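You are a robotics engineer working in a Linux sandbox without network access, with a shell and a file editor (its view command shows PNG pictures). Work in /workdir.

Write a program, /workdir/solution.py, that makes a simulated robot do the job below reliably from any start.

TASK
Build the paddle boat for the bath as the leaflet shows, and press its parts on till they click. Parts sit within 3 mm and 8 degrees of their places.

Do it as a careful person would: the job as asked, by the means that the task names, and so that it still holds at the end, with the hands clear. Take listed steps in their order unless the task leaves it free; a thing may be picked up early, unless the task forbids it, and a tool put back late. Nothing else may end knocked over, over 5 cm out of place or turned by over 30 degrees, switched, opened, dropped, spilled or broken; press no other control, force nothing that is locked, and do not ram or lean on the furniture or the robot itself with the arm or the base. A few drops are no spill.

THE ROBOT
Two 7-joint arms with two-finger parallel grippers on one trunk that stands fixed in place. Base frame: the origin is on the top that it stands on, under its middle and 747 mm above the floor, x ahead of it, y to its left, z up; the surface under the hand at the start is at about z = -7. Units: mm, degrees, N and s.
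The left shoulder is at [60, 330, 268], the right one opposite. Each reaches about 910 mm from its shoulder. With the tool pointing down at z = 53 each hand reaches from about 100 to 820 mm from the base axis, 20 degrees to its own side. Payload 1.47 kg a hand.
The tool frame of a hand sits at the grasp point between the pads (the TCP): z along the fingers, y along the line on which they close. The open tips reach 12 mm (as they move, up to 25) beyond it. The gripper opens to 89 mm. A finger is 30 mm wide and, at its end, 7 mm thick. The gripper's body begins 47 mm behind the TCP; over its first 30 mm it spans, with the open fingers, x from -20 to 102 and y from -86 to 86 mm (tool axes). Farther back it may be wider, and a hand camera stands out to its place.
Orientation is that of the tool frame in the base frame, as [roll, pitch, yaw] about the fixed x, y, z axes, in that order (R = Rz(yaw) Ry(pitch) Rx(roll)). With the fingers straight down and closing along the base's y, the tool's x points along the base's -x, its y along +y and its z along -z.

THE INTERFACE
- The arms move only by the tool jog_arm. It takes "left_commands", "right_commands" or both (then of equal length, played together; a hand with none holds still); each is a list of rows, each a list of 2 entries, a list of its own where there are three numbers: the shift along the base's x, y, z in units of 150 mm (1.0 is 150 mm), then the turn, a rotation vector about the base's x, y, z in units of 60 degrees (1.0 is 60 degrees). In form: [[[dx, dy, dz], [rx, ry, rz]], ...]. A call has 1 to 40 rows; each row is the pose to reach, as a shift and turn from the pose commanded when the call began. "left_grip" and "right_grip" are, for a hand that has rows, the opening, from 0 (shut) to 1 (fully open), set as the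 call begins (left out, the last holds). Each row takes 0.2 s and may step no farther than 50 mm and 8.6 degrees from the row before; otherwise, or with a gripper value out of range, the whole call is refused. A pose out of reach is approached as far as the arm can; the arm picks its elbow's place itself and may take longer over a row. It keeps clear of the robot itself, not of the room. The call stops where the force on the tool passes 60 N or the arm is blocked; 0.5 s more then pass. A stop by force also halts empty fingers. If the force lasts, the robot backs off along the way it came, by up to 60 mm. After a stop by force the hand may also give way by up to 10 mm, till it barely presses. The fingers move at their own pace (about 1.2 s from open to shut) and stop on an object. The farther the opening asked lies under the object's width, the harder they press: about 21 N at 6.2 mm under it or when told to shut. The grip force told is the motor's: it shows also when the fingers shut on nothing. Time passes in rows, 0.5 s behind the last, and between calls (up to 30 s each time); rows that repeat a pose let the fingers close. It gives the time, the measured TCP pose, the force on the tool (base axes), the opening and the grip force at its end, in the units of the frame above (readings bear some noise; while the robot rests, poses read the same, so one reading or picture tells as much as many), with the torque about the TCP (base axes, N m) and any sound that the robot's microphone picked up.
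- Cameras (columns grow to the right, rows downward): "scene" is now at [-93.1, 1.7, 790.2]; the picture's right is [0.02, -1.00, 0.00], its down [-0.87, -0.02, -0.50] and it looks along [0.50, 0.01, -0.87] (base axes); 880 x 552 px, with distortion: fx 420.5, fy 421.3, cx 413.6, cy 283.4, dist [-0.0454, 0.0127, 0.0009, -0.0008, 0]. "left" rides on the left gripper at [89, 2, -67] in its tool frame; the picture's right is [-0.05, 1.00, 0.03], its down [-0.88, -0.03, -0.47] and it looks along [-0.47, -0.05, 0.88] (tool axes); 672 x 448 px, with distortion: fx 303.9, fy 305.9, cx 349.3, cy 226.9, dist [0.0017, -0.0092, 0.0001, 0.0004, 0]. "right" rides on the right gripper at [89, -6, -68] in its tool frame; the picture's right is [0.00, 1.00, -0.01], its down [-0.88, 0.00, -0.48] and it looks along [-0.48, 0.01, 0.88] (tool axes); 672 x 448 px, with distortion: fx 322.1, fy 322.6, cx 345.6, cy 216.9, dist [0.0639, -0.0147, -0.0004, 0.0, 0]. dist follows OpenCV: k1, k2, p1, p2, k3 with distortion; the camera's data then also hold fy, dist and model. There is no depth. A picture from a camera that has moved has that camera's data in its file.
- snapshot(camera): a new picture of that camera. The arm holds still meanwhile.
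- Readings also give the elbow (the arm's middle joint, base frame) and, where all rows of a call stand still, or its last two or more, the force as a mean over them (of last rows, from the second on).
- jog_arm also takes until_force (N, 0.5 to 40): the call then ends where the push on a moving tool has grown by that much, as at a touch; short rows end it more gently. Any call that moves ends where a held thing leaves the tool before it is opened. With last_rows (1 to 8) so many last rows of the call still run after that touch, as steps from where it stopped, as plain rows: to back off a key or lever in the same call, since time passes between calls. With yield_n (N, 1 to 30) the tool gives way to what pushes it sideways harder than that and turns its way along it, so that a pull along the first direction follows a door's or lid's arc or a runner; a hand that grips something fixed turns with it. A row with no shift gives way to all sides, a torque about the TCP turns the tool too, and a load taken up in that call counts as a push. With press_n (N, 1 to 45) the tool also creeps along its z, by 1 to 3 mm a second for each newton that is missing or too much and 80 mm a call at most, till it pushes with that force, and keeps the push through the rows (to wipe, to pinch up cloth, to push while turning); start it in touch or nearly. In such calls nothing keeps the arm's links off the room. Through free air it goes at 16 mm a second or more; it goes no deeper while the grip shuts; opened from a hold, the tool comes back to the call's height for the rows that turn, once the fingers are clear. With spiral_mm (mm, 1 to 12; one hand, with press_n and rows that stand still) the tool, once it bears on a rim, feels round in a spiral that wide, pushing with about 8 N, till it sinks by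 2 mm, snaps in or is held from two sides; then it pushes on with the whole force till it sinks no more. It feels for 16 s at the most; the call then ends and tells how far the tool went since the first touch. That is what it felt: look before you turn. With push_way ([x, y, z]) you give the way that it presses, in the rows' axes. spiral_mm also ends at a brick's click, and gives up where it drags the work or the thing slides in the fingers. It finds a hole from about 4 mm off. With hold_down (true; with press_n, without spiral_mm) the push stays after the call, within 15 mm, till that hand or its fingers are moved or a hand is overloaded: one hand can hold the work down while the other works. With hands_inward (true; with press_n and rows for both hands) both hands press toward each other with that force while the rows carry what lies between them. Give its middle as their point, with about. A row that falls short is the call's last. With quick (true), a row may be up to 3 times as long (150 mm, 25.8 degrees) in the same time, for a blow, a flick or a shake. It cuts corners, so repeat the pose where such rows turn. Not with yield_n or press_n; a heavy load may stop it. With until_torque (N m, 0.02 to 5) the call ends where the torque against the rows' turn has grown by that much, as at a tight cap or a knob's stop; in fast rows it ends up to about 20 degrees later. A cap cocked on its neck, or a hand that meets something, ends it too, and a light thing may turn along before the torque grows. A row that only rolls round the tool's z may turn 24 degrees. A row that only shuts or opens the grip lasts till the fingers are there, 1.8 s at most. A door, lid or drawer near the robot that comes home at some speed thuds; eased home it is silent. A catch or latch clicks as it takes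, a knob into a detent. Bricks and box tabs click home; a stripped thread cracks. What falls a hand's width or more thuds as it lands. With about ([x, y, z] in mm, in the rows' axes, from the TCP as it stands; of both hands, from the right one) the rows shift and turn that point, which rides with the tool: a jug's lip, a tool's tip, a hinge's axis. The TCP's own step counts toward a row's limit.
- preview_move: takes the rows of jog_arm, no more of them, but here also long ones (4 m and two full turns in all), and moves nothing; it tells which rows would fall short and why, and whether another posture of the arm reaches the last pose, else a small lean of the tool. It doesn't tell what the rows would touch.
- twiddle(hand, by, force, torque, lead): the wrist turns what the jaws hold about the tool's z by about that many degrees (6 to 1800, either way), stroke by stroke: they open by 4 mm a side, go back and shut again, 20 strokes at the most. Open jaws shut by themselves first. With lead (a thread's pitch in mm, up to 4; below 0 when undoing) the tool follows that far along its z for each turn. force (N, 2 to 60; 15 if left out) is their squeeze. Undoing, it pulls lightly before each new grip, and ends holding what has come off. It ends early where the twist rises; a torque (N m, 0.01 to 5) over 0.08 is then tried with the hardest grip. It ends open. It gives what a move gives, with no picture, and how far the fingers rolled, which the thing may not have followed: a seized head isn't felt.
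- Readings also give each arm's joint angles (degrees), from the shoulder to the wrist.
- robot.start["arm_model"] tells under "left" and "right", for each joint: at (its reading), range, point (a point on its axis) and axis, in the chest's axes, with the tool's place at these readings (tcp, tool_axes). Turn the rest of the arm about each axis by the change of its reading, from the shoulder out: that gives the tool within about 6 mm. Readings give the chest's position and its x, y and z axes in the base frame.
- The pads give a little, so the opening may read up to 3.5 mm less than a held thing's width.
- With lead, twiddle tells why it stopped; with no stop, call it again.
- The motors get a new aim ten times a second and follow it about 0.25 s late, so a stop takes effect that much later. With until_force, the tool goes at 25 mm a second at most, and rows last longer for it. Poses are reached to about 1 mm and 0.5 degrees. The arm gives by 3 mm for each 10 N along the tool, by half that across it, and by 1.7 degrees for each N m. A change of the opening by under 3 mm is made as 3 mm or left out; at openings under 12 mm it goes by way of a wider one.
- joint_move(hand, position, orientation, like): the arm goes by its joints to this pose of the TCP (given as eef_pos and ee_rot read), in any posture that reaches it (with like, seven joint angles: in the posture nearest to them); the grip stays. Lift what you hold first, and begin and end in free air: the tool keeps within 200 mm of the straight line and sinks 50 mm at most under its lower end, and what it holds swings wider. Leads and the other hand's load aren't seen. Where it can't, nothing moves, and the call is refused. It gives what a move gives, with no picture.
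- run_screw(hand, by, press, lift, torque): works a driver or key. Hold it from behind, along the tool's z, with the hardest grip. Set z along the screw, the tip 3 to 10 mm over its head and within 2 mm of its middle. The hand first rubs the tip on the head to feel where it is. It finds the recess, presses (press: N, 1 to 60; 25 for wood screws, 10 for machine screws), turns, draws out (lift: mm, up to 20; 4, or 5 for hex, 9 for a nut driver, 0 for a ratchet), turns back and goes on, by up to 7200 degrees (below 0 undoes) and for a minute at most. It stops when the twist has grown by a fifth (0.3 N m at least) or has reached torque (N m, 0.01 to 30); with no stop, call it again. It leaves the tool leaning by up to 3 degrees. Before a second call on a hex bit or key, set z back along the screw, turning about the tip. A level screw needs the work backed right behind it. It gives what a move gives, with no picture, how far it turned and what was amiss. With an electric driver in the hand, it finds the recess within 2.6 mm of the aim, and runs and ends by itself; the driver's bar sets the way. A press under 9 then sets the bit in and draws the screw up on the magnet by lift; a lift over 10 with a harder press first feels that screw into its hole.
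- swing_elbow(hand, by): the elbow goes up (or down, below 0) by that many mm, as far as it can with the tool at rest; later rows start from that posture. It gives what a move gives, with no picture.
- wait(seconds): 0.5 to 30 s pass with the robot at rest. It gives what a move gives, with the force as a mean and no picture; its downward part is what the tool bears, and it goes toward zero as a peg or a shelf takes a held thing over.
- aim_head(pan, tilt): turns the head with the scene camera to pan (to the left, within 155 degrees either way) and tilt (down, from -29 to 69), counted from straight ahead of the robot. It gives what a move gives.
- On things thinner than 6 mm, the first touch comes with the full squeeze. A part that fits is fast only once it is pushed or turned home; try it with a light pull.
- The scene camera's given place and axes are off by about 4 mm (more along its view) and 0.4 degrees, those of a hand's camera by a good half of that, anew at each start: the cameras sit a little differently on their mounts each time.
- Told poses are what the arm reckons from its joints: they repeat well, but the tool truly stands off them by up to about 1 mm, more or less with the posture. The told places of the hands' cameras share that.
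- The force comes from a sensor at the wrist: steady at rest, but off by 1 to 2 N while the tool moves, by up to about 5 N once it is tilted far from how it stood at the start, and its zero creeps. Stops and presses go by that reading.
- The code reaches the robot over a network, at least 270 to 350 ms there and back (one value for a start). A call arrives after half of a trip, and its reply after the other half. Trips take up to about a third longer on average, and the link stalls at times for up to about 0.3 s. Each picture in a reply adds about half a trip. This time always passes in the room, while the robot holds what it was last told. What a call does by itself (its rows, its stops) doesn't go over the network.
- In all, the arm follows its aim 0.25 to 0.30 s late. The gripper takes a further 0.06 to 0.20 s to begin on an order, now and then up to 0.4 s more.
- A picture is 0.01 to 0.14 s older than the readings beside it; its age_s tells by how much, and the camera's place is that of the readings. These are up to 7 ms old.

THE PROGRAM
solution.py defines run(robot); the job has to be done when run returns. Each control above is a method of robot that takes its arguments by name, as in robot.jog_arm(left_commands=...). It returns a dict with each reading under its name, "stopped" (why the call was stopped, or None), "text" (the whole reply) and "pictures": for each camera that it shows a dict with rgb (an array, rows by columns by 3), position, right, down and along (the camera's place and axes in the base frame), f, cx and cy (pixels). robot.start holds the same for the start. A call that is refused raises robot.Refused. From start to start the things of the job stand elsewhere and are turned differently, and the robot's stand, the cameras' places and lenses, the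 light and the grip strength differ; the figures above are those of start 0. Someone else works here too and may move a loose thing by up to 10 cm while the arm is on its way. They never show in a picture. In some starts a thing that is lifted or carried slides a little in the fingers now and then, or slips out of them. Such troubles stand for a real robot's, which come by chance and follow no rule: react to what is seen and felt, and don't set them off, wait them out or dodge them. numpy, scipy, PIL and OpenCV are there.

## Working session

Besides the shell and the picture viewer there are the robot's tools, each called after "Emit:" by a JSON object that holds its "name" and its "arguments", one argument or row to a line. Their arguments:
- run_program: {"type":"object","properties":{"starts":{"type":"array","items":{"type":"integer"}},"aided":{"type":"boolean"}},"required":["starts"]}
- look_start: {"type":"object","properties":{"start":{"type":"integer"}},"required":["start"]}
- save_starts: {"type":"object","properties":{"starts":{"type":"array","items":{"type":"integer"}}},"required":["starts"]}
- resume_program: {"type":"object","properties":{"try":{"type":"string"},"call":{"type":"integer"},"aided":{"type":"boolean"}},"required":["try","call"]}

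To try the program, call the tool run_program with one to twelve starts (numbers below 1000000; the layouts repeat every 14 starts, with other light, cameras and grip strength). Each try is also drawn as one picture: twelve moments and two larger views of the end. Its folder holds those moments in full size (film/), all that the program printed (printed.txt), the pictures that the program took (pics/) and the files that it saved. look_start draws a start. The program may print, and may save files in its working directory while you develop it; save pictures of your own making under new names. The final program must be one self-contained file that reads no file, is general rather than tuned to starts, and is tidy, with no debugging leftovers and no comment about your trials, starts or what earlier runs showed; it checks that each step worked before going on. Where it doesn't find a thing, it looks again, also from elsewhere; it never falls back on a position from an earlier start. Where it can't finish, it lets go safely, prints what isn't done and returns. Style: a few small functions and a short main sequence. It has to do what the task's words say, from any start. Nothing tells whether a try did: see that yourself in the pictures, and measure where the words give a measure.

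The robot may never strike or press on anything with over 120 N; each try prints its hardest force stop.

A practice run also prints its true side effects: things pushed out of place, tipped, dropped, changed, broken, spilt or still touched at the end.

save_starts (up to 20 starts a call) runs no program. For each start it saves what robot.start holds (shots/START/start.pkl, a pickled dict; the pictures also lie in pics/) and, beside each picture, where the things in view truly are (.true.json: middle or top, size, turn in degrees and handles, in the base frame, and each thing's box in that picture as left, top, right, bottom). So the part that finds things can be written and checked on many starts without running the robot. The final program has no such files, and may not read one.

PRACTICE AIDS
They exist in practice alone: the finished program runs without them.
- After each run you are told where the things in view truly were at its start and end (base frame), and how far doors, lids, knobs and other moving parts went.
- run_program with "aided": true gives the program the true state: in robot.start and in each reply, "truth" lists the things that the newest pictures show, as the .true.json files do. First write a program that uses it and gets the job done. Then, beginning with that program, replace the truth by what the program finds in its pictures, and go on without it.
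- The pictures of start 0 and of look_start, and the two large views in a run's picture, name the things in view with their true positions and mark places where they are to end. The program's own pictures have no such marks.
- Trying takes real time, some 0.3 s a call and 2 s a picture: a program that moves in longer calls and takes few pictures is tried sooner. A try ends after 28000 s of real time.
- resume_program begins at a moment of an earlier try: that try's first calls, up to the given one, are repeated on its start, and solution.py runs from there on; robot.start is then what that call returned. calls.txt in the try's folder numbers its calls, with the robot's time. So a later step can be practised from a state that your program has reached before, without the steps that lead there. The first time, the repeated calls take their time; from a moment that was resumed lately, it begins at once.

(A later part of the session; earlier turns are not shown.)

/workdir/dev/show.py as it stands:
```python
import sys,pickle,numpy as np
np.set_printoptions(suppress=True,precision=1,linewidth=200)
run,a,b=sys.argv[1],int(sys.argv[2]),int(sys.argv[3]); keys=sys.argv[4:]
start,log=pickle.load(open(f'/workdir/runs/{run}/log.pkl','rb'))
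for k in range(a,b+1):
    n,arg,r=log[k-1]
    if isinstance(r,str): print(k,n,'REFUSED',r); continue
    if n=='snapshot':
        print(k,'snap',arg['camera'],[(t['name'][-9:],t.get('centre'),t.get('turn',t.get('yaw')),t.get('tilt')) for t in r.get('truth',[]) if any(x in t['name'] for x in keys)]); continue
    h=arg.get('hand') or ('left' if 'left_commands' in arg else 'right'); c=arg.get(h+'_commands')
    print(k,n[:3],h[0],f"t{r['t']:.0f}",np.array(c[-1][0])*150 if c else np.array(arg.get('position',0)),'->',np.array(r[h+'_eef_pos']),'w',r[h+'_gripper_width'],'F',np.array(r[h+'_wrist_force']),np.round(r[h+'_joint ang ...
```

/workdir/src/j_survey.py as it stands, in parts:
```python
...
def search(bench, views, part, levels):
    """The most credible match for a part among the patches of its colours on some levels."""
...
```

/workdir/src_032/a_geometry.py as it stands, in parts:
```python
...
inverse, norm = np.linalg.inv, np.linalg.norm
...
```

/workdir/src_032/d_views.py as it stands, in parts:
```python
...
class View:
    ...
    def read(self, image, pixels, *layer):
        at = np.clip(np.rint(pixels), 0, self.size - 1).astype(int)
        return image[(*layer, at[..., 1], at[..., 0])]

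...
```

```bash
cd /workdir; cat > dev/t93.py <<'E'
import glob,re,numpy as np,collections
v=lambda s:np.array(s.split(),float)
R=collections.defaultdict(list); N=collections.Counter()
for f in sorted(glob.glob('runs/*/trace.txt')):
    run=f.split('/')[1]
    if run<'022': continue
    L=open(f).read().split('\n'); name=aim=None
    for i,l in enumerate(L):
        if 'CHECKPOINT' in l: name=l.split()[-1]
        if m:=re.search(r'  aim \[(.*?)\]',l): aim=v(m[1]); N[name]+=1
        if m:=re.search(r'SPIRAL \[(.*?)\] \[(.*?)\] (\S+) (\w*)',l):
            t=re.search(r'-> \[(.*?)\]',L[i-1]); p=v(m[1]); t=v(t[1])
            yaw=[float(v(re.findall(r'\[(.*?)\]',x)[-2])[2]) for x in L[i:i+10] if 'fit_boat' in x and 'err' in x][:2]
            R[name].append(f"{t[2]-aim[2]:.1f}>{p[2]-aim[2]:.1f}/{np.linalg.norm((p-t)[:2]):.1f}/{float(m[3]):.0f}s{'!' if m[4] else ''}"+(f'(y{sum(yaw):.0f})' if abs(sum(yaw))>1.5 else ''))
for n in N: print(n,N[n],len(R[n]),*R[n],'\n')
E
python3 dev/t93.py; for r in 47 54 59 69; do echo "== $r"; grep -n -B9 -A2 "FAILED" runs/032_start$r/trace.txt | grep -v "no place" | cut -c1-170 | awk 'BEGIN{RS="\n--\n"} !/found no way/{print; print "--"}'; done
```

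```text
ballast 36 0 

cabin 33 4 5.8>0.5/1.5/16s 5.7>5.2/3.5/17s 6.0>5.3/3.2/17s 5.7>1.1/2.2/17s 

wheel 28 0 

clip 87 60 5.9>2.5/0.3/18s 4.0>-0.7/0.6/2s! 4.4>-0.7/1.2/3s! 5.1>4.4/3.5/18s(y-5) 4.6>4.0/4.0/18s 4.3>4.2/4.1/18s 4.5>4.4/3.8/18s 4.6>4.3/2.6/18s 4.4>4.1/4.1/18s 4.3>4.2/4.1/18s 4.2>4.2/4.5/18s 4.3>4.1/4.8/18s 5.9>4.7/3.7/18s(y-9) 5.5>4.7/3.0/18s(y-4) 5.3>4.7/3.8/18s(y-5) 5.8>4.7/4.0/18s(y-9) 5.0>4.4/4.0/18s(y-10) 4.6>4.2/3.8/18s(y-10) 5.0>4.8/4.2/18s(y-10) 4.8>4.7/3.9/18s(y-5) 4.9>1.0/4.6/10s 6.2>5.4/2.6/18s(y-7) 5.5>4.8/2.2/18s(y-6) 5.5>4.7/2.2/18s(y-6) 5.2>4.4/2.5/18s(y-6) 5.1>4.4/2.3/18s(y-4) 5.0>4.5/2.4/18s(y-3) 5.0>4.7/2.4/18s(y-6) 5.0>4.7/2.0/17s(y-5) 5.2>4.5/2.9/18s(y-2) 4.1>-1.9/1.1/3s! 3.3>-1.9/0.6/2s! 3.9>-0.5/1.6/3s! 3.8>-0.5/0.1/3s! 4.5>0.5/1.9/17s 4.6>0.8/2.9/17s 3.8>-1.9/2.9/3s(y-3) 5.7>2.1/1.8/18s 3.8>0.7/4.0/18s 4.7>0.5/2.3/17s 4.6>1.0/3.9/18s 4.8>0.5/3.0/18s 4.1>-1.0/0.6/3s! 3.3>-1.3/0.3/2s! 4.5>0.1/3.3/18s 4.3>-0.3/0.1/4s! 3.5>0.3/1.5/18s 3.9>0.9/3.1/18s 4.5>-0.3/1.5/17s 4.3>-0.1/2.9/18s 3.7>-0.2/1.7/18s 3.4>0.1/3.3/18s 3.8>0.4/3.2/18s(y2) 4.7>0.0/0.7/3s! 4.9>0.8/2.0/18s 3.9>0.9/4.6/18s 6.2>2.9/1.0/18s(y7) 5.8>0.0/0.8/2s! 4.6>1.5/3.3/18s 5.3>1.6/0.5/18s 

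vent 53 31 5.9>0.0/3.5/18s 5.7>-1.3/0.4/3s! 6.5>0.3/0.3/4s 5.9>-0.2/0.9/2s! 6.0>0.0/1.1/3s! 6.0>-0.1/1.8/4s! 5.6>0.2/0.0/3s 5.7>0.3/1.9/3s 5.6>0.5/2.6/18s(y-2) 5.8>0.4/1.8/3s 6.0>1.0/2.4/18s(y-6) 6.7>1.0/2.0/3s 5.1>-1.1/0.2/2s! 5.7>1.0/3.2/17s 5.9>1.0/4.3/18s 5.1>-1.1/0.5/2s! 5.1>-0.9/0.5/3s! 4.6>-1.0/1.7/3s! 5.9>0.9/1.2/3s 5.3>0.7/0.9/3s 6.5>0.3/0.4/2s 6.5>0.6/0.5/2s 6.9>1.5/0.5/3s 6.2>1.1/1.4/3s 6.6>1.0/2.4/18s 5.1>-0.1/2.6/18s 6.4>1.0/0.4/3s 5.5>1.0/2.2/18s 4.9>0.3/1.2/3s 4.8>-1.0/1.1/4s! 5.4>-1.2/1.2/4s! 

stack 25 19 6.9>-0.3/0.3/3s! 6.1>0.4/2.5/18s(y3) 7.3>1.5/0.6/3s 7.0>0.9/1.4/4s 6.0>-0.4/1.3/3s! 7.3>1.6/2.3/18s 7.2>1.5/0.7/3s 6.5>1.5/1.2/2s 6.8>1.7/0.6/3s 5.3>0.5/2.1/18s(y3) 6.1>0.9/3.0/18s 5.9>-0.3/1.9/3s! 6.2>-0.4/1.3/3s! 7.3>2.0/1.3/3s 5.5>-1.2/0.5/3s! 7.4>1.6/0.9/3s 7.6>1.5/0.5/2s! 6.4>0.4/1.3/4s 6.2>0.4/0.9/3s 

wheelhouse 24 8 5.4>-0.2/1.2/3s! 6.1>1.3/3.3/17s 5.8>0.4/2.4/2s! 5.4>1.0/4.6/18s 5.3>1.1/3.2/18s 5.9>1.8/4.3/18s 4.9>0.5/4.0/18s 5.4>1.5/2.2/18s 

ring 32 0 

crown 24 10 5.5>0.9/3.6/18s 5.9>1.3/3.0/18s(y3) 5.6>0.4/0.6/3s!(y-2) 5.5>1.9/2.0/18s 5.4>-0.3/0.7/3s! 5.4>0.8/3.0/18s(y4) 5.3>0.1/0.6/3s! 6.6>0.3/0.9/4s! 5.8>0.4/0.9/3s 5.5>0.6/2.1/18s(y2) 

roof 24 12 3.7>0.6/3.0/18s 3.5>-0.8/0.4/2s! 4.9>1.2/1.9/17s 4.2>0.0/0.7/3s! 4.0>0.2/0.4/2s! 3.4>-0.5/0.8/2s! 3.8>-0.9/1.1/3s! 4.5>1.0/2.4/18s 4.1>0.4/2.2/18s 3.8>0.0/2.9/18s(y2) 10.8>10.5/2.8/18s(y-2) 3.9>0.5/3.3/18s(y2) 

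duck 22 7 6.3>1.6/2.2/18s 7.4>0.8/1.3/2s! 6.4>1.2/4.4/18s(y3) 5.6>0.8/1.9/18s(y2) 6.9>1.7/0.9/3s 6.0>0.8/2.5/3s 6.4>1.5/1.7/18s 

mast 22 5 6.8>0.1/0.6/3s! 6.0>-0.6/1.0/3s! 6.5>1.3/1.0/2s 6.1>-0.2/2.1/18s 6.7>2.0/2.9/18s 

flag 22 13 9.9>1.2/2.7/18s 9.7>2.6/1.0/3s 5.4>1.1/2.4/17s 8.0>0.3/3.8/6s!(y-2) 7.0>-0.7/1.9/4s! 8.2>1.3/1.3/3s 9.3>1.4/0.8/3s 8.4>-0.1/3.2/18s 8.4>0.9/2.1/18s(y-2) 9.2>1.5/0.7/3s 10.3>1.6/1.1/3s! 8.3>1.5/0.8/3s 9.5>2.4/3.3/18s(y8) 

== 47
141-381      jog r [-2.8 -2.2 -7. ] [-0.6  0.5 -0.1] -> [380.7  -4.5  74.8] F [ -0.1 -14.5  54.8] 0.0  
142-389      jog r [ 0.  0. -2.] [0. 0. 0.] -> [380.9  -3.   79.1] F [ 0.5 -0.2 -0.2] 0.0  
143-390      jog r [ 0.2 -0.8 -3.2] [0. 0. 0.] -> [380.7  -4.5  76.3] F [ 0.  -0.3  0.8] 0.0  
144-391      jog r [ 0.6  1.6 -5.1] [0. 0. 0.] -> [382.4  -3.4  76. ] F [-1.4 -4.5  9.5] 0.0  
145-392      jog r [-2.3 -0.4 -7. ] [0.  0.2 0.2] -> [383.2  -3.   75.9] F [-2.2 -8.2 21.8] 0.0  
146-393      jog r [-4.3 -1.9 -7. ] [-0.3  0.7 -0.2] -> [382.8  -3.5  75.4] F [ 0.3 -9.3 32.5] 0.0  
147-394      jog r [-4.  -1.9 -7. ] [-0.6  1.   0.2] -> [382.7  -3.9  75.3] F [  2.1 -10.7  41.4] 0.0  
148-395      jog r [-4. -2. -7.] [-0.8  0.5  0.4] -> [382.6  -4.1  74.9] F [  3.3 -12.9  52.8] 0.0  
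149-396      jog r [-2.6 -1.7 -3.7] [-0.5  0.   0.4] -> [382.4  -3.9  74.5] F [  6.  -11.6  56.3] 0.0  
150:399 FAILED the clip doesn't click ['mount', 'fit_on', 'press_home']
151-408    fit_boat 0.72 [72, 72, 72] [-0.   2.6  0. ] [0.  0.  0.2] err [ 0.4 -0.5  0.9] lean 0/0
152-408 CHECKPOINT clip
--
217-645    grip_part vent 0.73 [0.1 0.7 0. ] [0. 0. 0.] err [ 0.8 -0.4  0.1] lean 86/84
218-654    follow_held vent 0.48 [-0.3  0.1 -0. ] [ 0. -0. -0.] err [-0.4  0.3 -0. ] lean 86/83
219-664    settle vent 0.82 [-0.9 -0.7 -1.2] [ 0.3 -1.5 -0.2] err [ 0.4 -0.  -0.5] lean 85/84
220-664 TAKE vent left cost 31 (3,3) lean 35/50 w 23.3 [377.4 407.   16. ] L85 -> [452.3 387.5   5.4] L0 t 1497.0
221-666    grip_part vent 0.75 [-0. -0.  0.] [-0.  0.  0.] err [ 0.4 -0.1 -0. ] lean 85/84
222-674    follow_held vent 0.95 [-0.8  0.1 -0.1] [ 0.  0. -0.] err [-0.   1.   0.1] lean 0/1
223-684    settle vent 0.80 [ 0.5 -1.4 -0.3] [-0.2  0.1  0.1] err [ 0.1 -0.   0.3] lean 0/0
224-684 TAKE vent left cost 15 (0,3) lean 0/0 w 23.3 [453.1 387.   22.8] L0 -> [372.5  56.1  42.2] L0 t 1536.5
225-686    grip_part vent 0.76 [0.4 0.1 0. ] [ 0.  0. -0.] err [0.5 0.  0.8] lean 0/0
226:694 FAILED the vent has turned in the fingers ['take_aim', 'follow_held', 'follow_held']
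227-694    follow_held vent 0.19 [0. 0. 0.] [0. 0. 0.] err [ 1.5 -1.4 -1.2] lean 0/10
228-707    fit_boat 0.71 [71, 71, 71] [0.4 0.  0. ] [0. 0. 0.] err [0.4 0.4 0.9] lean 0/0
--
== 54
283-705      jog r [ 0.  0. -2.] [0. 0. 0.] -> [560.1  25.  156.8] F [ 0.3 -0.4  2.6] 0.0  
284-706      jog r [ 0.8 -0.1 -3.2] [-0.3  0.5 -0. ] -> [561.   25.  156.9] F [-2.5 -1.8  7. ] 0.0  
285-707      jog r [-1.2 -0.6 -5.1] [-0.5  0.1  0. ] -> [561.4  25.5 156.8] F [-1.6 -1.2 12.7] 0.0  
286-708      jog r [-2.4 -1.5 -7. ] [-0.3  0.5 -0. ] -> [561.1  25.3 156.6] F [ 0.1 -0.5 19.8] 0.0  
287-709      jog r [-2.2 -1.4 -7. ] [-0.5  0.6  0.1] -> [561.1  25.7 156. ] F [ 0.5 -0.6 27.7] 0.0  
288-710      jog r [-2.3 -2.  -7. ] [ 0.1  0.5 -0.3] -> [560.8  25.1 155.2] F [ 0.9  0.3 33.8] 0.0 snap 
289-713 CHECKPOINT roof
290-717 TAKE roof right cost 14 (1,3) lean 0/0 w 47.4 [168.1  94.6  11.5] L0 -> [561.4  69.8 101.3] L0 t 1461.8
291-719    grip_part roof 0.60 [0.1 0.  0. ] [0. 0. 0.] err [0.2 0.7 0.5] lean 0/0
292:726 FAILED the right arm is held up ['__enter__', 'holding', 'travel', 'swing']
293-735    fit_boat 0.70 [70, 70, 70] [ 0.7  0.4 -0. ] [0.  0.  0.2] err [-0.3  0.1 -0. ] lean 0/0
294-735 CHECKPOINT roof
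--
371-1004    settle mast 0.42 [-0.3 -0.2 -3.5] [-3.2 -3.  -0.2] err [-543.1 -203.7  -10.2] lean 90/95
372-1004    settle mast 0.09 [-0.9  1.  -1.6] [-0.4 -1.2  2.9] err [-540.  -211.    -8.8] lean 85/95
373-1004    settle mast 0.18 [-1.9 -1.6 -0.1] [-2.8 -3.9  5.9] err [-541.8 -208.4  -16.3] lean 98/95
374-1004    settle mast 0.21 [-2.8  2.5 -1.9] [ 0.5 -7.9 -6.3] err [-543.1 -201.4  -17.4] lean 97/95
375-1004    settle mast 0.15 [-1.8  0.9 -4.3] [ 3.  -6.1 -6.1] err [-544.2 -195.5  -11.7] lean 86/95
376-1004    settle mast 0.17 [-0.9 -2.8 -2.5] [ 1.4 -0.2 -2.1] err [-543.8 -200.5   -3.6] lean 77/95
377-1004    settle mast 0.27 [-1.6  2.2 -5.2] [ 0.2  1.7 -1.6] err [-542.1 -206.    -5.9] lean 76/95
378-1008    search mast 7 0.36 err [-514.5 -198.    -8.4] lean 92/95
379-1039    search mast 14 0.82 err [-0.6  0.7  1.2] lean 95/95
380:1039 FAILED the mast is not to be found ['persist', 'mount', 'locate']
381-1043    fit_boat 0.71 [71, 71, 71] [ 0.   0.4 -0. ] [0.  0.  0.2] err [-0.1  0.5 -0. ] lean 0/0
382-1043 CHECKPOINT mast

--
== 59
268-630    follow_held roof 0.37 [1.8 0.1 0.5] [-0. -0. -0.] err [ 1.2 -1.7  3.1] lean 0/4
269-630    fit_boat 0.74 [74, 74, 74] [0.  0.2 0. ] [-0.  -0.   0.1] err [-0.2  1.   0.2] lean 0/0
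270-631      jog l [  1.3   2.5 -57.3] [-0.2 -0.   0.3] -> [372.8 185.4 137.8] F [-0.5  0.4  0.1] 42.5  
271-632    follow_held roof 0.40 [-0.   0.   0.2] [-0. -0. -0.] err [ 1.2 -1.5  3.5] lean 1/4
272-632    fit_boat 0.56 [56, 56, 56] [ 0.1 -0.2  0. ] [ 0.   0.  -0.2] err [-0.2  0.8  0.2] lean 0/0
273-632    aim [372.  184.7 120.8] True
274-634      jog l [ -0.9   0.1 -10.8] [-0.1  0.1  0. ] -> [372.9 184.6 131.6] F [-0.8  0.5  0.5] 42.5  stopped in row 3 (left hand): the force 
275-635 SPIRAL [373.6 187.3 131.3] [-1.5 -0.4  7.7] 17.5  ''
276-637      jog l [-1.5 -2.8  5.5] [ 0.2 -0.2  0.2] -> [370.9 185.5 133.5] F [-0.2  0.8 -0.5] 42.5  
277:637 FAILED something is in the way ['mount', 'fit_on', 'slide_on', 'lower']
278:639 FAILED the left arm is held up ['holding', 'put_back', 'travel', 'swing']
279-649    fit_boat 0.55 [55, 55, 29] [1.5 2.1 0. ] [ 0.   0.  -2.4] err [-0.6  0.8  0.2] lean 0/0
280-649 CHECKPOINT roof
--
== 69
155-449    settle flag 0.66 [-0.2  0.  -1.8] [ 1.1 -0.1 -0.2] err [-0.2  0.4 -0.8] lean 89/90
156-449 TAKE vent left cost 93 (1,2) lean 5/5 w 36.6 [445.4 258.   11.3] L86 -> [336.6 505.4   9.9] L86 t 924.5
157-451    grip_part vent 0.72 [ 0.7 -0.5  0. ] [ 0.  0. -0.] err [ 1.  -0.5  1.3] lean 86/83
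158-459    follow_held vent 0.56 [0.3 0.2 0.2] [ 0.  0. -0.] err [1.1 0.6 0.9] lean 85/83
159-470 TAKE vent left cost 30 (4,2) lean 46/40 w 24.6 [323.4 519.2  11.4] L86 -> [323.8 533.9   0. ] L0 t 979.9
160-472    grip_part vent 0.80 [ 0.1 -0.1  0. ] [-0.  0. -0.] err [0.5 0.1 1.4] lean 86/84
161-481    follow_held vent 0.58 [-0.2  0.4  0.4] [ 0. -0.  0.] err [-0.5  0.1 -0.8] lean 0/3
162-492 TAKE vent left cost 14 (0,4) lean 10/10 w 24.6 [324.  533.1  18.3] L0 -> [287.   64.5  38.9] L0 t 1024.9
163-494    grip_part vent 0.76 [0.8 0.6 0. ] [0. 0. 0.] err [0.8 0.7 1.3] lean 0/0
164:503 FAILED the vent has turned in the fingers ['take_aim', 'follow_held', 'follow_held']
165-503    follow_held vent 0.24 [0. 0. 0.] [0. 0. 0.] err [-0.5 -1.5 -0.3] lean 0/6
166-517    fit_boat 0.50 [50, 50, 50] [ 0.2 -0.7  0. ] [0.  0.  0.2] err [ 0.1 -0.2  0.8] lean 0/0

--
```

```bash
cd /workdir; python3 dev/show.py 032_start69 803 819 duck | cut -c1-200; python3 dev/show.py 032_start69 967 984 flag | cut -c1-200; cat > dev/t94.py <<'E'
import glob,re,numpy as np,collections
v=lambda s:np.array(s.split(),float)
R=collections.defaultdict(list)
for f in sorted(glob.glob('runs/*/trace.txt')):
    run=f.split('/')[1]
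    if run<'027': continue
    L=open(f).read().split('\n'); name=None
    for i,l in enumerate(L):
        if 'CHECKPOINT' in l: name=l.split()[-1]; sp=0
        if 'SPIRAL' in l: sp=float(l.split(']')[2].split()[0])>10
        if 'HOME' in l and 'fit_boat' in L[i-1] and name!='clip':
            g=re.findall(r'\[(.*?)\]',L[i-1].split('err')[0]); R[run[:3],sp].append((np.linalg.norm(v(g[-2])),abs(v(g[-1])[2])))
for k,r in R.items(): r=np.array(r); print(k,len(r),np.percentile(r[:,0],[50,90,100]).round(1),np.percentile(r[:,1],[50,90,100]).round(1))
E
python3 dev/t94.py
```

```text
803 snap right [('k captain', [296.0, 205.0, 137.0], 75.0, 0)]
804 jog r t1673 [ -1.2  -0.2 -57.2] -> [295.3 204.3  89.2] w 26.9 F [-0.1 -0.6 -0.1]    
805 snap right [('k captain', [295.0, 205.0, 80.0], 76.0, 0)]
806 jog r t1675 [-0.4 -0.3 -6.5] -> [294.9 204.5  82.7] w 26.9 F [ 0.4 -0.5  0.1]    
807 jog r t1678 [  0.   -0.5 -11. ] -> [294.5 203.7  72.2] w 26.9 F [ 0.2 -0.1  1.5]    
808 snap right [('k captain', [295.0, 204.0, 63.0], 76.0, 0)]
809 jog r t1680 [ 0.  0. -2.] -> [294.5 203.7  72.2] w 26.9 F [-0.1 -1.   4.2]    
810 jog r t1681 [-0.1 -0.4 -3.2] -> [294.4 204.   72.1] w 26.9 F [-0.8 -3.   8.7]    
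811 jog r t1682 [-0.2 -1.6 -4.1] -> [294.4 204.   72. ] w 26.9 F [-1.6 -2.  13.8]    
812 jog r t1683 [0.2 2.2 9.1] -> [294.4 204.   72.2] w 26.9 F [-0.2 -0.7  3. ]    
813 jog r t1684 [0.  0.  1.4] -> [294.3 203.5  72.6] w 26.9 F [ 0.1 -0.6  0.2]    
814 jog r t1686 [0. 0. 0.] -> [294.5 203.9  73.3] w 42.8 F [ 0.  -0.2 -0.1]    
815 jog r t1687 [-0. -0.  0.] -> [294.5 203.9  73.3] w 42.8 F [ 0.3 -0.3 -0.1]    
816 jog r t1688 [ 0.  0. 75.] -> [293.9 203.7 147.8] w 42.8 F [ 0.3 -0.2 -0.1]    
817 jog r t1690 [0. 0. 0.] -> [294.2 204.  148.4] w 88.8 F [ 0.4 -0.3 -0.1]    
818 snap right [('k captain', [301.0, 203.0, 63.0], 79.0, 0)]
819 jog r t1694 [0. 0. 0.] -> [294.2 203.9 148.3] w 0.0 F [ 0.2 -0.6 -0.1]    
967 snap right [('boat flag', [308.0, 231.0, 200.0], 74.0, 0)]
968 jog r t2040 [  0.3  -1.3 -53.8] -> [311.7 241.8 174.1] w 17.1 F [ 0.1 -0.5 -0.2]    
969 snap right [('boat flag', [308.0, 230.0, 147.0], 75.0, 0)]
970 jog r t2042 [ 0.5  1.6 -6.9] -> [313.1 242.9 167.6] w 17.1 F [ 0.1 -0.5  0.3]    
971 jog r t2045 [ -0.9   0.5 -14.4] -> [312.2 243.6 162.7] w 17.1 F [-0.1 -0.6  0. ]   stopped in row 7 (right hand): the force on the tool changed by as much as was asked; the  
972 jog r t2062 [0. 0. 0.] -> [310.5 246.4 155.6] w 17.1 F [-0.2 -4.7  8.6]    
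973 snap right [('boat flag', [307.0, 234.0, 128.0], 74.0, 0)]
974 jog r t2065 [ 0.  0. -2.] -> [310.6 247.3 155.4] w 17.1 F [-0.6 -5.2 10.8]    
975 jog r t2066 [-0.4 -2.5 -3.2] -> [310.5 246.9 155.3] w 17.1 F [ 0.4 -2.5 13. ]    
976 jog r t2067 [-0.2 -2.8 -5.1] -> [310.5 246.9 155.2] w 17.1 F [ 0.7 -0.1 18.1]    
977 jog r t2068 [0.6 5.9 9.9] -> [310.7 247.8 155.6] w 17.1 F [-0.3 -4.4 10. ]    
978 jog r t2069 [0.  0.  4.8] -> [310.3 247.6 155.7] w 17.1 F [ 1.  -2.4  2.8]    
979 jog r t2070 [0. 0. 0.] -> [309.  247.7 153.4] w 33.3 F [ 0.4 -0.4  0.1]    
980 jog r t2072 [-0.  0.  0.] -> [309.  247.7 153.4] w 33.3 F [ 0.2 -0.6  0.1]    
981 jog r t2073 [ 0.  0. 75.] -> [309.1 247.2 228.6] w 33.3 F [ 0.4 -0.3 -0.2]    
982 jog r t2075 [0. 0. 0.] -> [309.1 247.3 228.3] w 88.5 F [ 0.2 -0.5  0. ]    
983 snap right [('boat flag', [307.0, 235.0, 128.0], 75.0, 0)]
984 jog r t2079 [0. 0. 0.] -> [309.1 247.3 228.2] w 0.0 F [ 0.3 -0.5  0. ]    
('027', 0) 28 [0.4 1.2 3. ] [0.1 0.4 2.1]
('027', True) 5 [1.4 2.5 3. ] [0.4 2.4 2.4]
('029', True) 8 [0.8 2.4 5.5] [0.2 0.6 0.7]
('029', False) 25 [0.4 1.1 6.9] [0.1 0.5 0.7]
('032', 0) 39 [0.4 1.  4.1] [0.1 0.5 2.3]
('032', True) 8 [2.1 3.7 6.2] [0.6 1.6 3.4]
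```

```bash
cd /workdir; grep -n "search mast\|CHECKPOINT mast" runs/032_start54/trace.txt | cut -c1-170;  grep -n "settle mast" runs/032_start54/trace.txt | awk '$4>0.4' | cut -c1-170; sed -n 112,141p runs/032_start47/trace.txt | cut -c1-170; sed -n 152,185p runs/032_start47/trace.txt | cut -c1-170;  python3 dev/show.py 032_start47 350 372 clip | grep snap | cut -c1-200
```

```text
27:105    search mast 4 0.49 err [-536.2 -201.8   -9.5] lean 93/95
352:888 CHECKPOINT mast
360:907    search mast 7 0.43 err [-542.6 -203.7  -10.3] lean 89/95
361:940    search mast 14 0.55 err [-535.3 -201.5   -9.3] lean 92/95
369:959    search mast 7 0.35 err [-514.2 -197.8   -8.5] lean 92/95
370:990    search mast 14 0.57 err [-542.9 -203.3   -8.3] lean 92/95
378:1008    search mast 7 0.36 err [-514.5 -198.    -8.4] lean 92/95
379:1039    search mast 14 0.82 err [-0.6  0.7  1.2] lean 95/95
382:1043 CHECKPOINT mast
4:65    settle mast 0.51 [-0.4  0.3 -2.3] [-4.  -0.5  2.1] err [-535.  -202.2  -22.5] lean 108/95
371:1004    settle mast 0.42 [-0.3 -0.2 -3.5] [-3.2 -3.  -0.2] err [-543.1 -203.7  -10.2] lean 90/95
388:1089    settle mast 0.68 [-1.3  2.1 -3.9] [0.1 0.1 3.7] err [-0.2  0.8  0.5] lean 0/0
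348      jog r [  0.7   0.2 -58.7] [0.2 0.2 0.2] -> [390.3 -12.6  94.9] F [ 0.5 -0.2 -0.6] 27.6  
349    follow_held clip 0.80 [ 0.1  0.1 -0.1] [-0. -0.  0.] err [0.2 0.3 0.7] lean 0/0
349    fit_boat 0.73 [73, 73, 73] [-0.4  0.1  0. ] [ 0. -0. -0.] err [-0.3  0.   0.9] lean 0/0
349    aim [390.3 -13.   79.2] True
351      jog r [-0.7  0.3 -9.9] [-0.3 -0.1  0.1] -> [390.4 -13.1  83.1] F [ 0.1  0.  -0.5] 27.6  stopped in row 7 (right hand): the force
352 SPIRAL [391.   -8.5  80.1] [-1.7 -3.2  9.1] 17.799999999999955  ''
353    follow_held clip 0.75 [-0.3 -0.   0. ] [ 0. -0. -0.] err [-0.8 -0.2 -0.3] lean 0/0
353    fit_boat 0.60 [59, 60, 56] [-3.2 -1.2  0. ] [0.  0.  1.2] err [-1.5 -6.2  0.9] lean 0/0
353    astray [-1.1 -5.4 -0.9] True
355      jog r [ 0.8 -5.5  8.3] [ 0.1 -0.2  1.1] -> [390.9 -14.3  95.7] F [ 0.5 -0.1 -0.4] 27.6  
356    follow_held clip 0.79 [ 0.1  0.  -0. ] [-0.  0. -0.] err [ 0.3 -0.6  0.3] lean 0/0
356    fit_boat 0.49 [48, 48, 49] [-0.2 -0.1  0. ] [-0.  -0.  -0.4] err [-1.7 -6.3  0.9] lean 0/0
356    aim [388.8 -14.   79.2] True
358      jog r [ 1.1  0.  -8.5] [ 0.1 -0.1 -0.3] -> [390.4 -13.8  85.4] F [0.5 0.  0.2] 27.6  stopped in row 4 (right hand): the force
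359 SPIRAL [390.8 -12.9  82.1] [ 0.2 -4.9 10. ] 17.600000000000023  ''
360    follow_held clip 0.41 [-1.6 -0.  -0.5] [-0. -0. -0.] err [-2.1  0.2 -1.7] lean 0/5
360    fit_boat 0.50 [50, 22, 23] [-11.3   0.7   0. ] [0.  0.  6.7] err [-1.  -5.5  0.9] lean 0/0
360    astray [ 2.4  2.1 -3.4] True
361      jog r [ 0.  0. -2.] [0. 0. 0.] -> [391.3 -12.5  82. ] F [-1.2 -5.2 13.7] 27.9  
362      jog r [-1.8 -1.2 -3.2] [-1.   0.2  2.6] -> [391.9 -12.2  82. ] F [ 1.1 -4.4 16.8] 27.9  
363      jog r [-3.5 -2.2 -4.7] [-0.2  0.7  0.1] -> [391.4 -12.4  80.9] F [ 5.2 -2.8 20.5] 28.3  
370    fit_boat 0.70 [70, 44, 44] [0.5 5.4 0. ] [0.  0.  0.1] err [ 0.5 -0.1  0.9] lean 0/0
370    HOME
375      jog r [ 0.  0. -2.] [0. 0. 0.] -> [380.4  -3.5  79. ] F [ 0.4 -0.1 -0.3] 0.0  
376      jog r [-0.  -0.2 -3.2] [0. 0. 0.] -> [381.3  -4.3  76.3] F [ 0.4 -0.1 -0.6] 0.0  
377      jog r [-1.9  1.2 -5.1] [-0.2  0.   0. ] -> [381.4  -3.7  76.4] F [ 0.2 -4.4  8.9] 0.0  
378      jog r [-3.  -0.2 -7. ] [-0.3  0.4  0.2] -> [381.2  -3.6  76.1] F [  0.8 -10.   21.6] 0.0  
379      jog r [-3.1 -1.8 -7. ] [-0.1  0.6  0.6] -> [380.9  -3.8  75.5] F [ 2.3 -9.1 30.3] 0.0  
380      jog r [-2.6 -1.8 -7. ] [-0.6  0.3  0.4] -> [380.9  -4.   75.2] F [  1.3 -11.3  42.2] 0.0  
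381      jog r [-2.8 -2.2 -7. ] [-0.6  0.5 -0.1] -> [380.7  -4.5  74.8] F [ -0.1 -14.5  54.8] 0.0  
408 CHECKPOINT clip
412    fit_boat 0.68 [68, 68, 68] [ 0.1 -0.2  0. ] [ 0.   0.  -0.1] err [ 0.6 -0.7  0.9] lean 0/0
412    WHEEL 1.2 err [0.6 0.2 0.1] lean 0/0
423    settle clip 0.00 [-0.8 -1.6  0.1] [-2.3 -3.2  0.8] err [ 67.3 -13.   -0.2] lean 4/0
423    settle clip 0.00 [ 0.3 -0.3 -0.5] [0.  0.  1.9] err [ 67.2 -12.9  -0.7] lean 0/0
427    search clip 7 0.82 err [ 0.4  0.3 -0.4] lean 178/180
438 TAKE clip left cost 268 (13,2) lean 10/10 w 16.4 [347.5 -74.5   6.2] L179 -> [473.5  45.2  20.8] L179 t 982.8
440    grip_part clip 0.87 [-0.2 -0.3  0. ] [-0. -0.  0.] err [0.4 0.2 0.2] lean 179/180
448    follow_held clip 0.60 [-0.8  0.   0.7] [-0. -0.  0.] err [ 0.4  0.5 -0. ] lean 179/179
464 TAKE clip left cost 328 (8,6) lean 49/40 w 16.4 [473.6  44.3  13.1] L179 -> [204.   71.5  19.2] L90 t 1044.6
467    grip_part clip 0.93 [0.1 0.  0. ] [-0.  0. -0.] err [-0.3 -0.7  1.1] lean 179/180
476    follow_held clip 0.64 [-0.9  0.1  0.7] [-0.  0. -0.] err [-0.5 -0.6  0. ] lean 90/91
477      jog l [  0.1   0.4 -75.8] [-0.2  0.  -0. ] -> [212.5  85.6  40.9] F [1.  0.4 0. ] 16.3  stopped in row 16 (left hand): the force
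494 TAKE clip right cost 59 (29,6) lean 50/40 w 16.4 [200.6  65.6  19.2] L90 -> [200.2  64.8   5.4] L0 t 1118.3
498 FAILED it found no way there; nothing moved ['grip_part', 'travel', 'swing', 'call']
505    grip_part clip 0.74 [-1.6  0.9  0. ] [0. 0. 0.] err [-1.1  0.5  0.2] lean 90/90
516    follow_held clip 0.73 [0.8 0.1 0.3] [0. 0. 0.] err [1.6 0.5 0.6] lean 0/0
533 TAKE clip right cost 21 (1,5) lean 10/10 w 27.6 [199.6  64.8  13.1] L0 -> [380.7  -1.2  46.3] L0 t 1200.3
536    grip_part clip 0.80 [0.2 0.1 0. ] [0. 0. 0.] err [ 0.8 -0.   1.1] lean 0/0
544    follow_held clip 0.76 [ 1.  -0.   0.3] [-0. -0.  0.] err [0.1 0.3 0.8] lean 0/0
544    fit_boat 0.75 [74, 74, 75] [-0.3  0.1  0. ] [0.  0.  0.4] err [ 0.3 -0.6  0.9] lean 0/0
549      jog l [-0. -0. -8.] [0 0 0] -> [372.1 204.2  66.2] F [-0.2 -0.2 -0.1] 0.0  stopped in row 6 (left hand): the force 
550      jog l [ 0.  0. -2.] [0. 0. 0.] -> [372.4 204.1  66.2] F [-1.6  0.4  4.2] 0.0  
551      jog l [-1.3  0.5 -3.2] [0.  0.3 0. ] -> [372.7 203.9  66. ] F [-3.6  1.8 11.3] 0.0  
552      jog l [-2.8  1.4 -3.6] [-0.  -0.2  0. ] -> [372.6 203.9  65.9] F [-0.1  0.9 17.1] 0.0  
553      jog r [ -1.    0.8 -59.7] [-0.2  0.1  0.2] -> [386.2  -2.4  97.3] F [ 0.6 -0.3  0.4] 27.9  
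554    follow_held clip 0.78 [0. 0. 0.] [ 0. -0. -0.] err [0.3 0.4 0.2] lean 0/0
554    fit_boat 0.70 [70, 70, 70] [ 0.3 -0.1  0. ] [ 0.   0.  -0.1] err [-0.4 -0.8  0.9] lean 0/0
554    aim [386.2  -1.8  81.3] True
556      jog r [ 0.1 -0.9 -8.4] [-0.2  0.   0.1] -> [386.4  -1.4  82.7] F [ 0.4 -0.2  1.9] 27.6  
557    follow_held clip 0.80 [-0.2  0.   0. ] [-0.  0.  0.] err [ 0.1 -0.2  0.5] lean 0/0
557    fit_boat 0.65 [65, 65, 65] [-0.2  0.1  0. ] [0.  0.  0.1] err [-0.6 -0.6  0.9] lean 0/0
557    astray [-0.1 -0.2 -1.4] True
558      jog r [ 0.  0. -2.] [0. 0. 0.] -> [386.4  -1.2  82.6] F [-0.5 -1.2  6.4] 27.6  
353 snap right [('axle clip', [380.0, -5.0, 55.0], 74.0, 0), ('axle clip', [313.0, 11.0, 54.0], -105.0, 0)]
356 snap right [('axle clip', [379.0, -11.0, 70.0], 76.0, 0), ('axle clip', [311.0, 12.0, 54.0], -105.0, 0)]
360 snap right [('axle clip', [380.0, -10.0, 59.0], 77.0, 5), ('axle clip', [312.0, 5.0, 54.0], -98.0, 0)]
370 snap right [('axle clip', [347.0, -75.0, 6.0], -120.0, 180), ('axle clip', [312.0, 6.0, 54.0], -98.0, 0)]
```

```bash
cd /workdir && ls && wc -l src/*.py && cat build.sh && cat dev/ed.py
```

```text
build.sh
dev
mont.py
pics
runs
shots
solution.py
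src
src_011
src_014
src_016
src_018
src_021
src_022
src_026
src_027
src_028
src_029
src_032
start0
truth.py
v
   83 src/a_geometry.py
  100 src/b_shapes.py
  127 src/c_parts.py
  142 src/d_views.py
  155 src/e_finding.py
  137 src/f_arm.py
   96 src/g_hand.py
  183 src/h_bench.py
  118 src/i_moving.py
  226 src/j_survey.py
  206 src/k_grasps.py
  398 src/l_skills.py
 1971 total
#!/bin/sh
# build.sh [dev tail files...]
cd /workdir; cat src/*.py "$@" > solution.py; python3 -m py_compile solution.py; rm -rf __pycache__; wc -l solution.py
def sub(p,a,b):
    p=path(p); s=open(p).read(); assert a in s,(p,a); open(p,'w').write(s.replace(a,b))
def cut(p,a,b,new):
    p=path(p); s=open(p).read(); i=s.index(a); j=s.index(b,i+1) if b else len(s); open(p,'w').write(s[:i]+new+s[j:])
def path(p):
    import glob
    return glob.glob(f'/workdir/src/{p}_*.py')[0] if len(p)==1 else p
```

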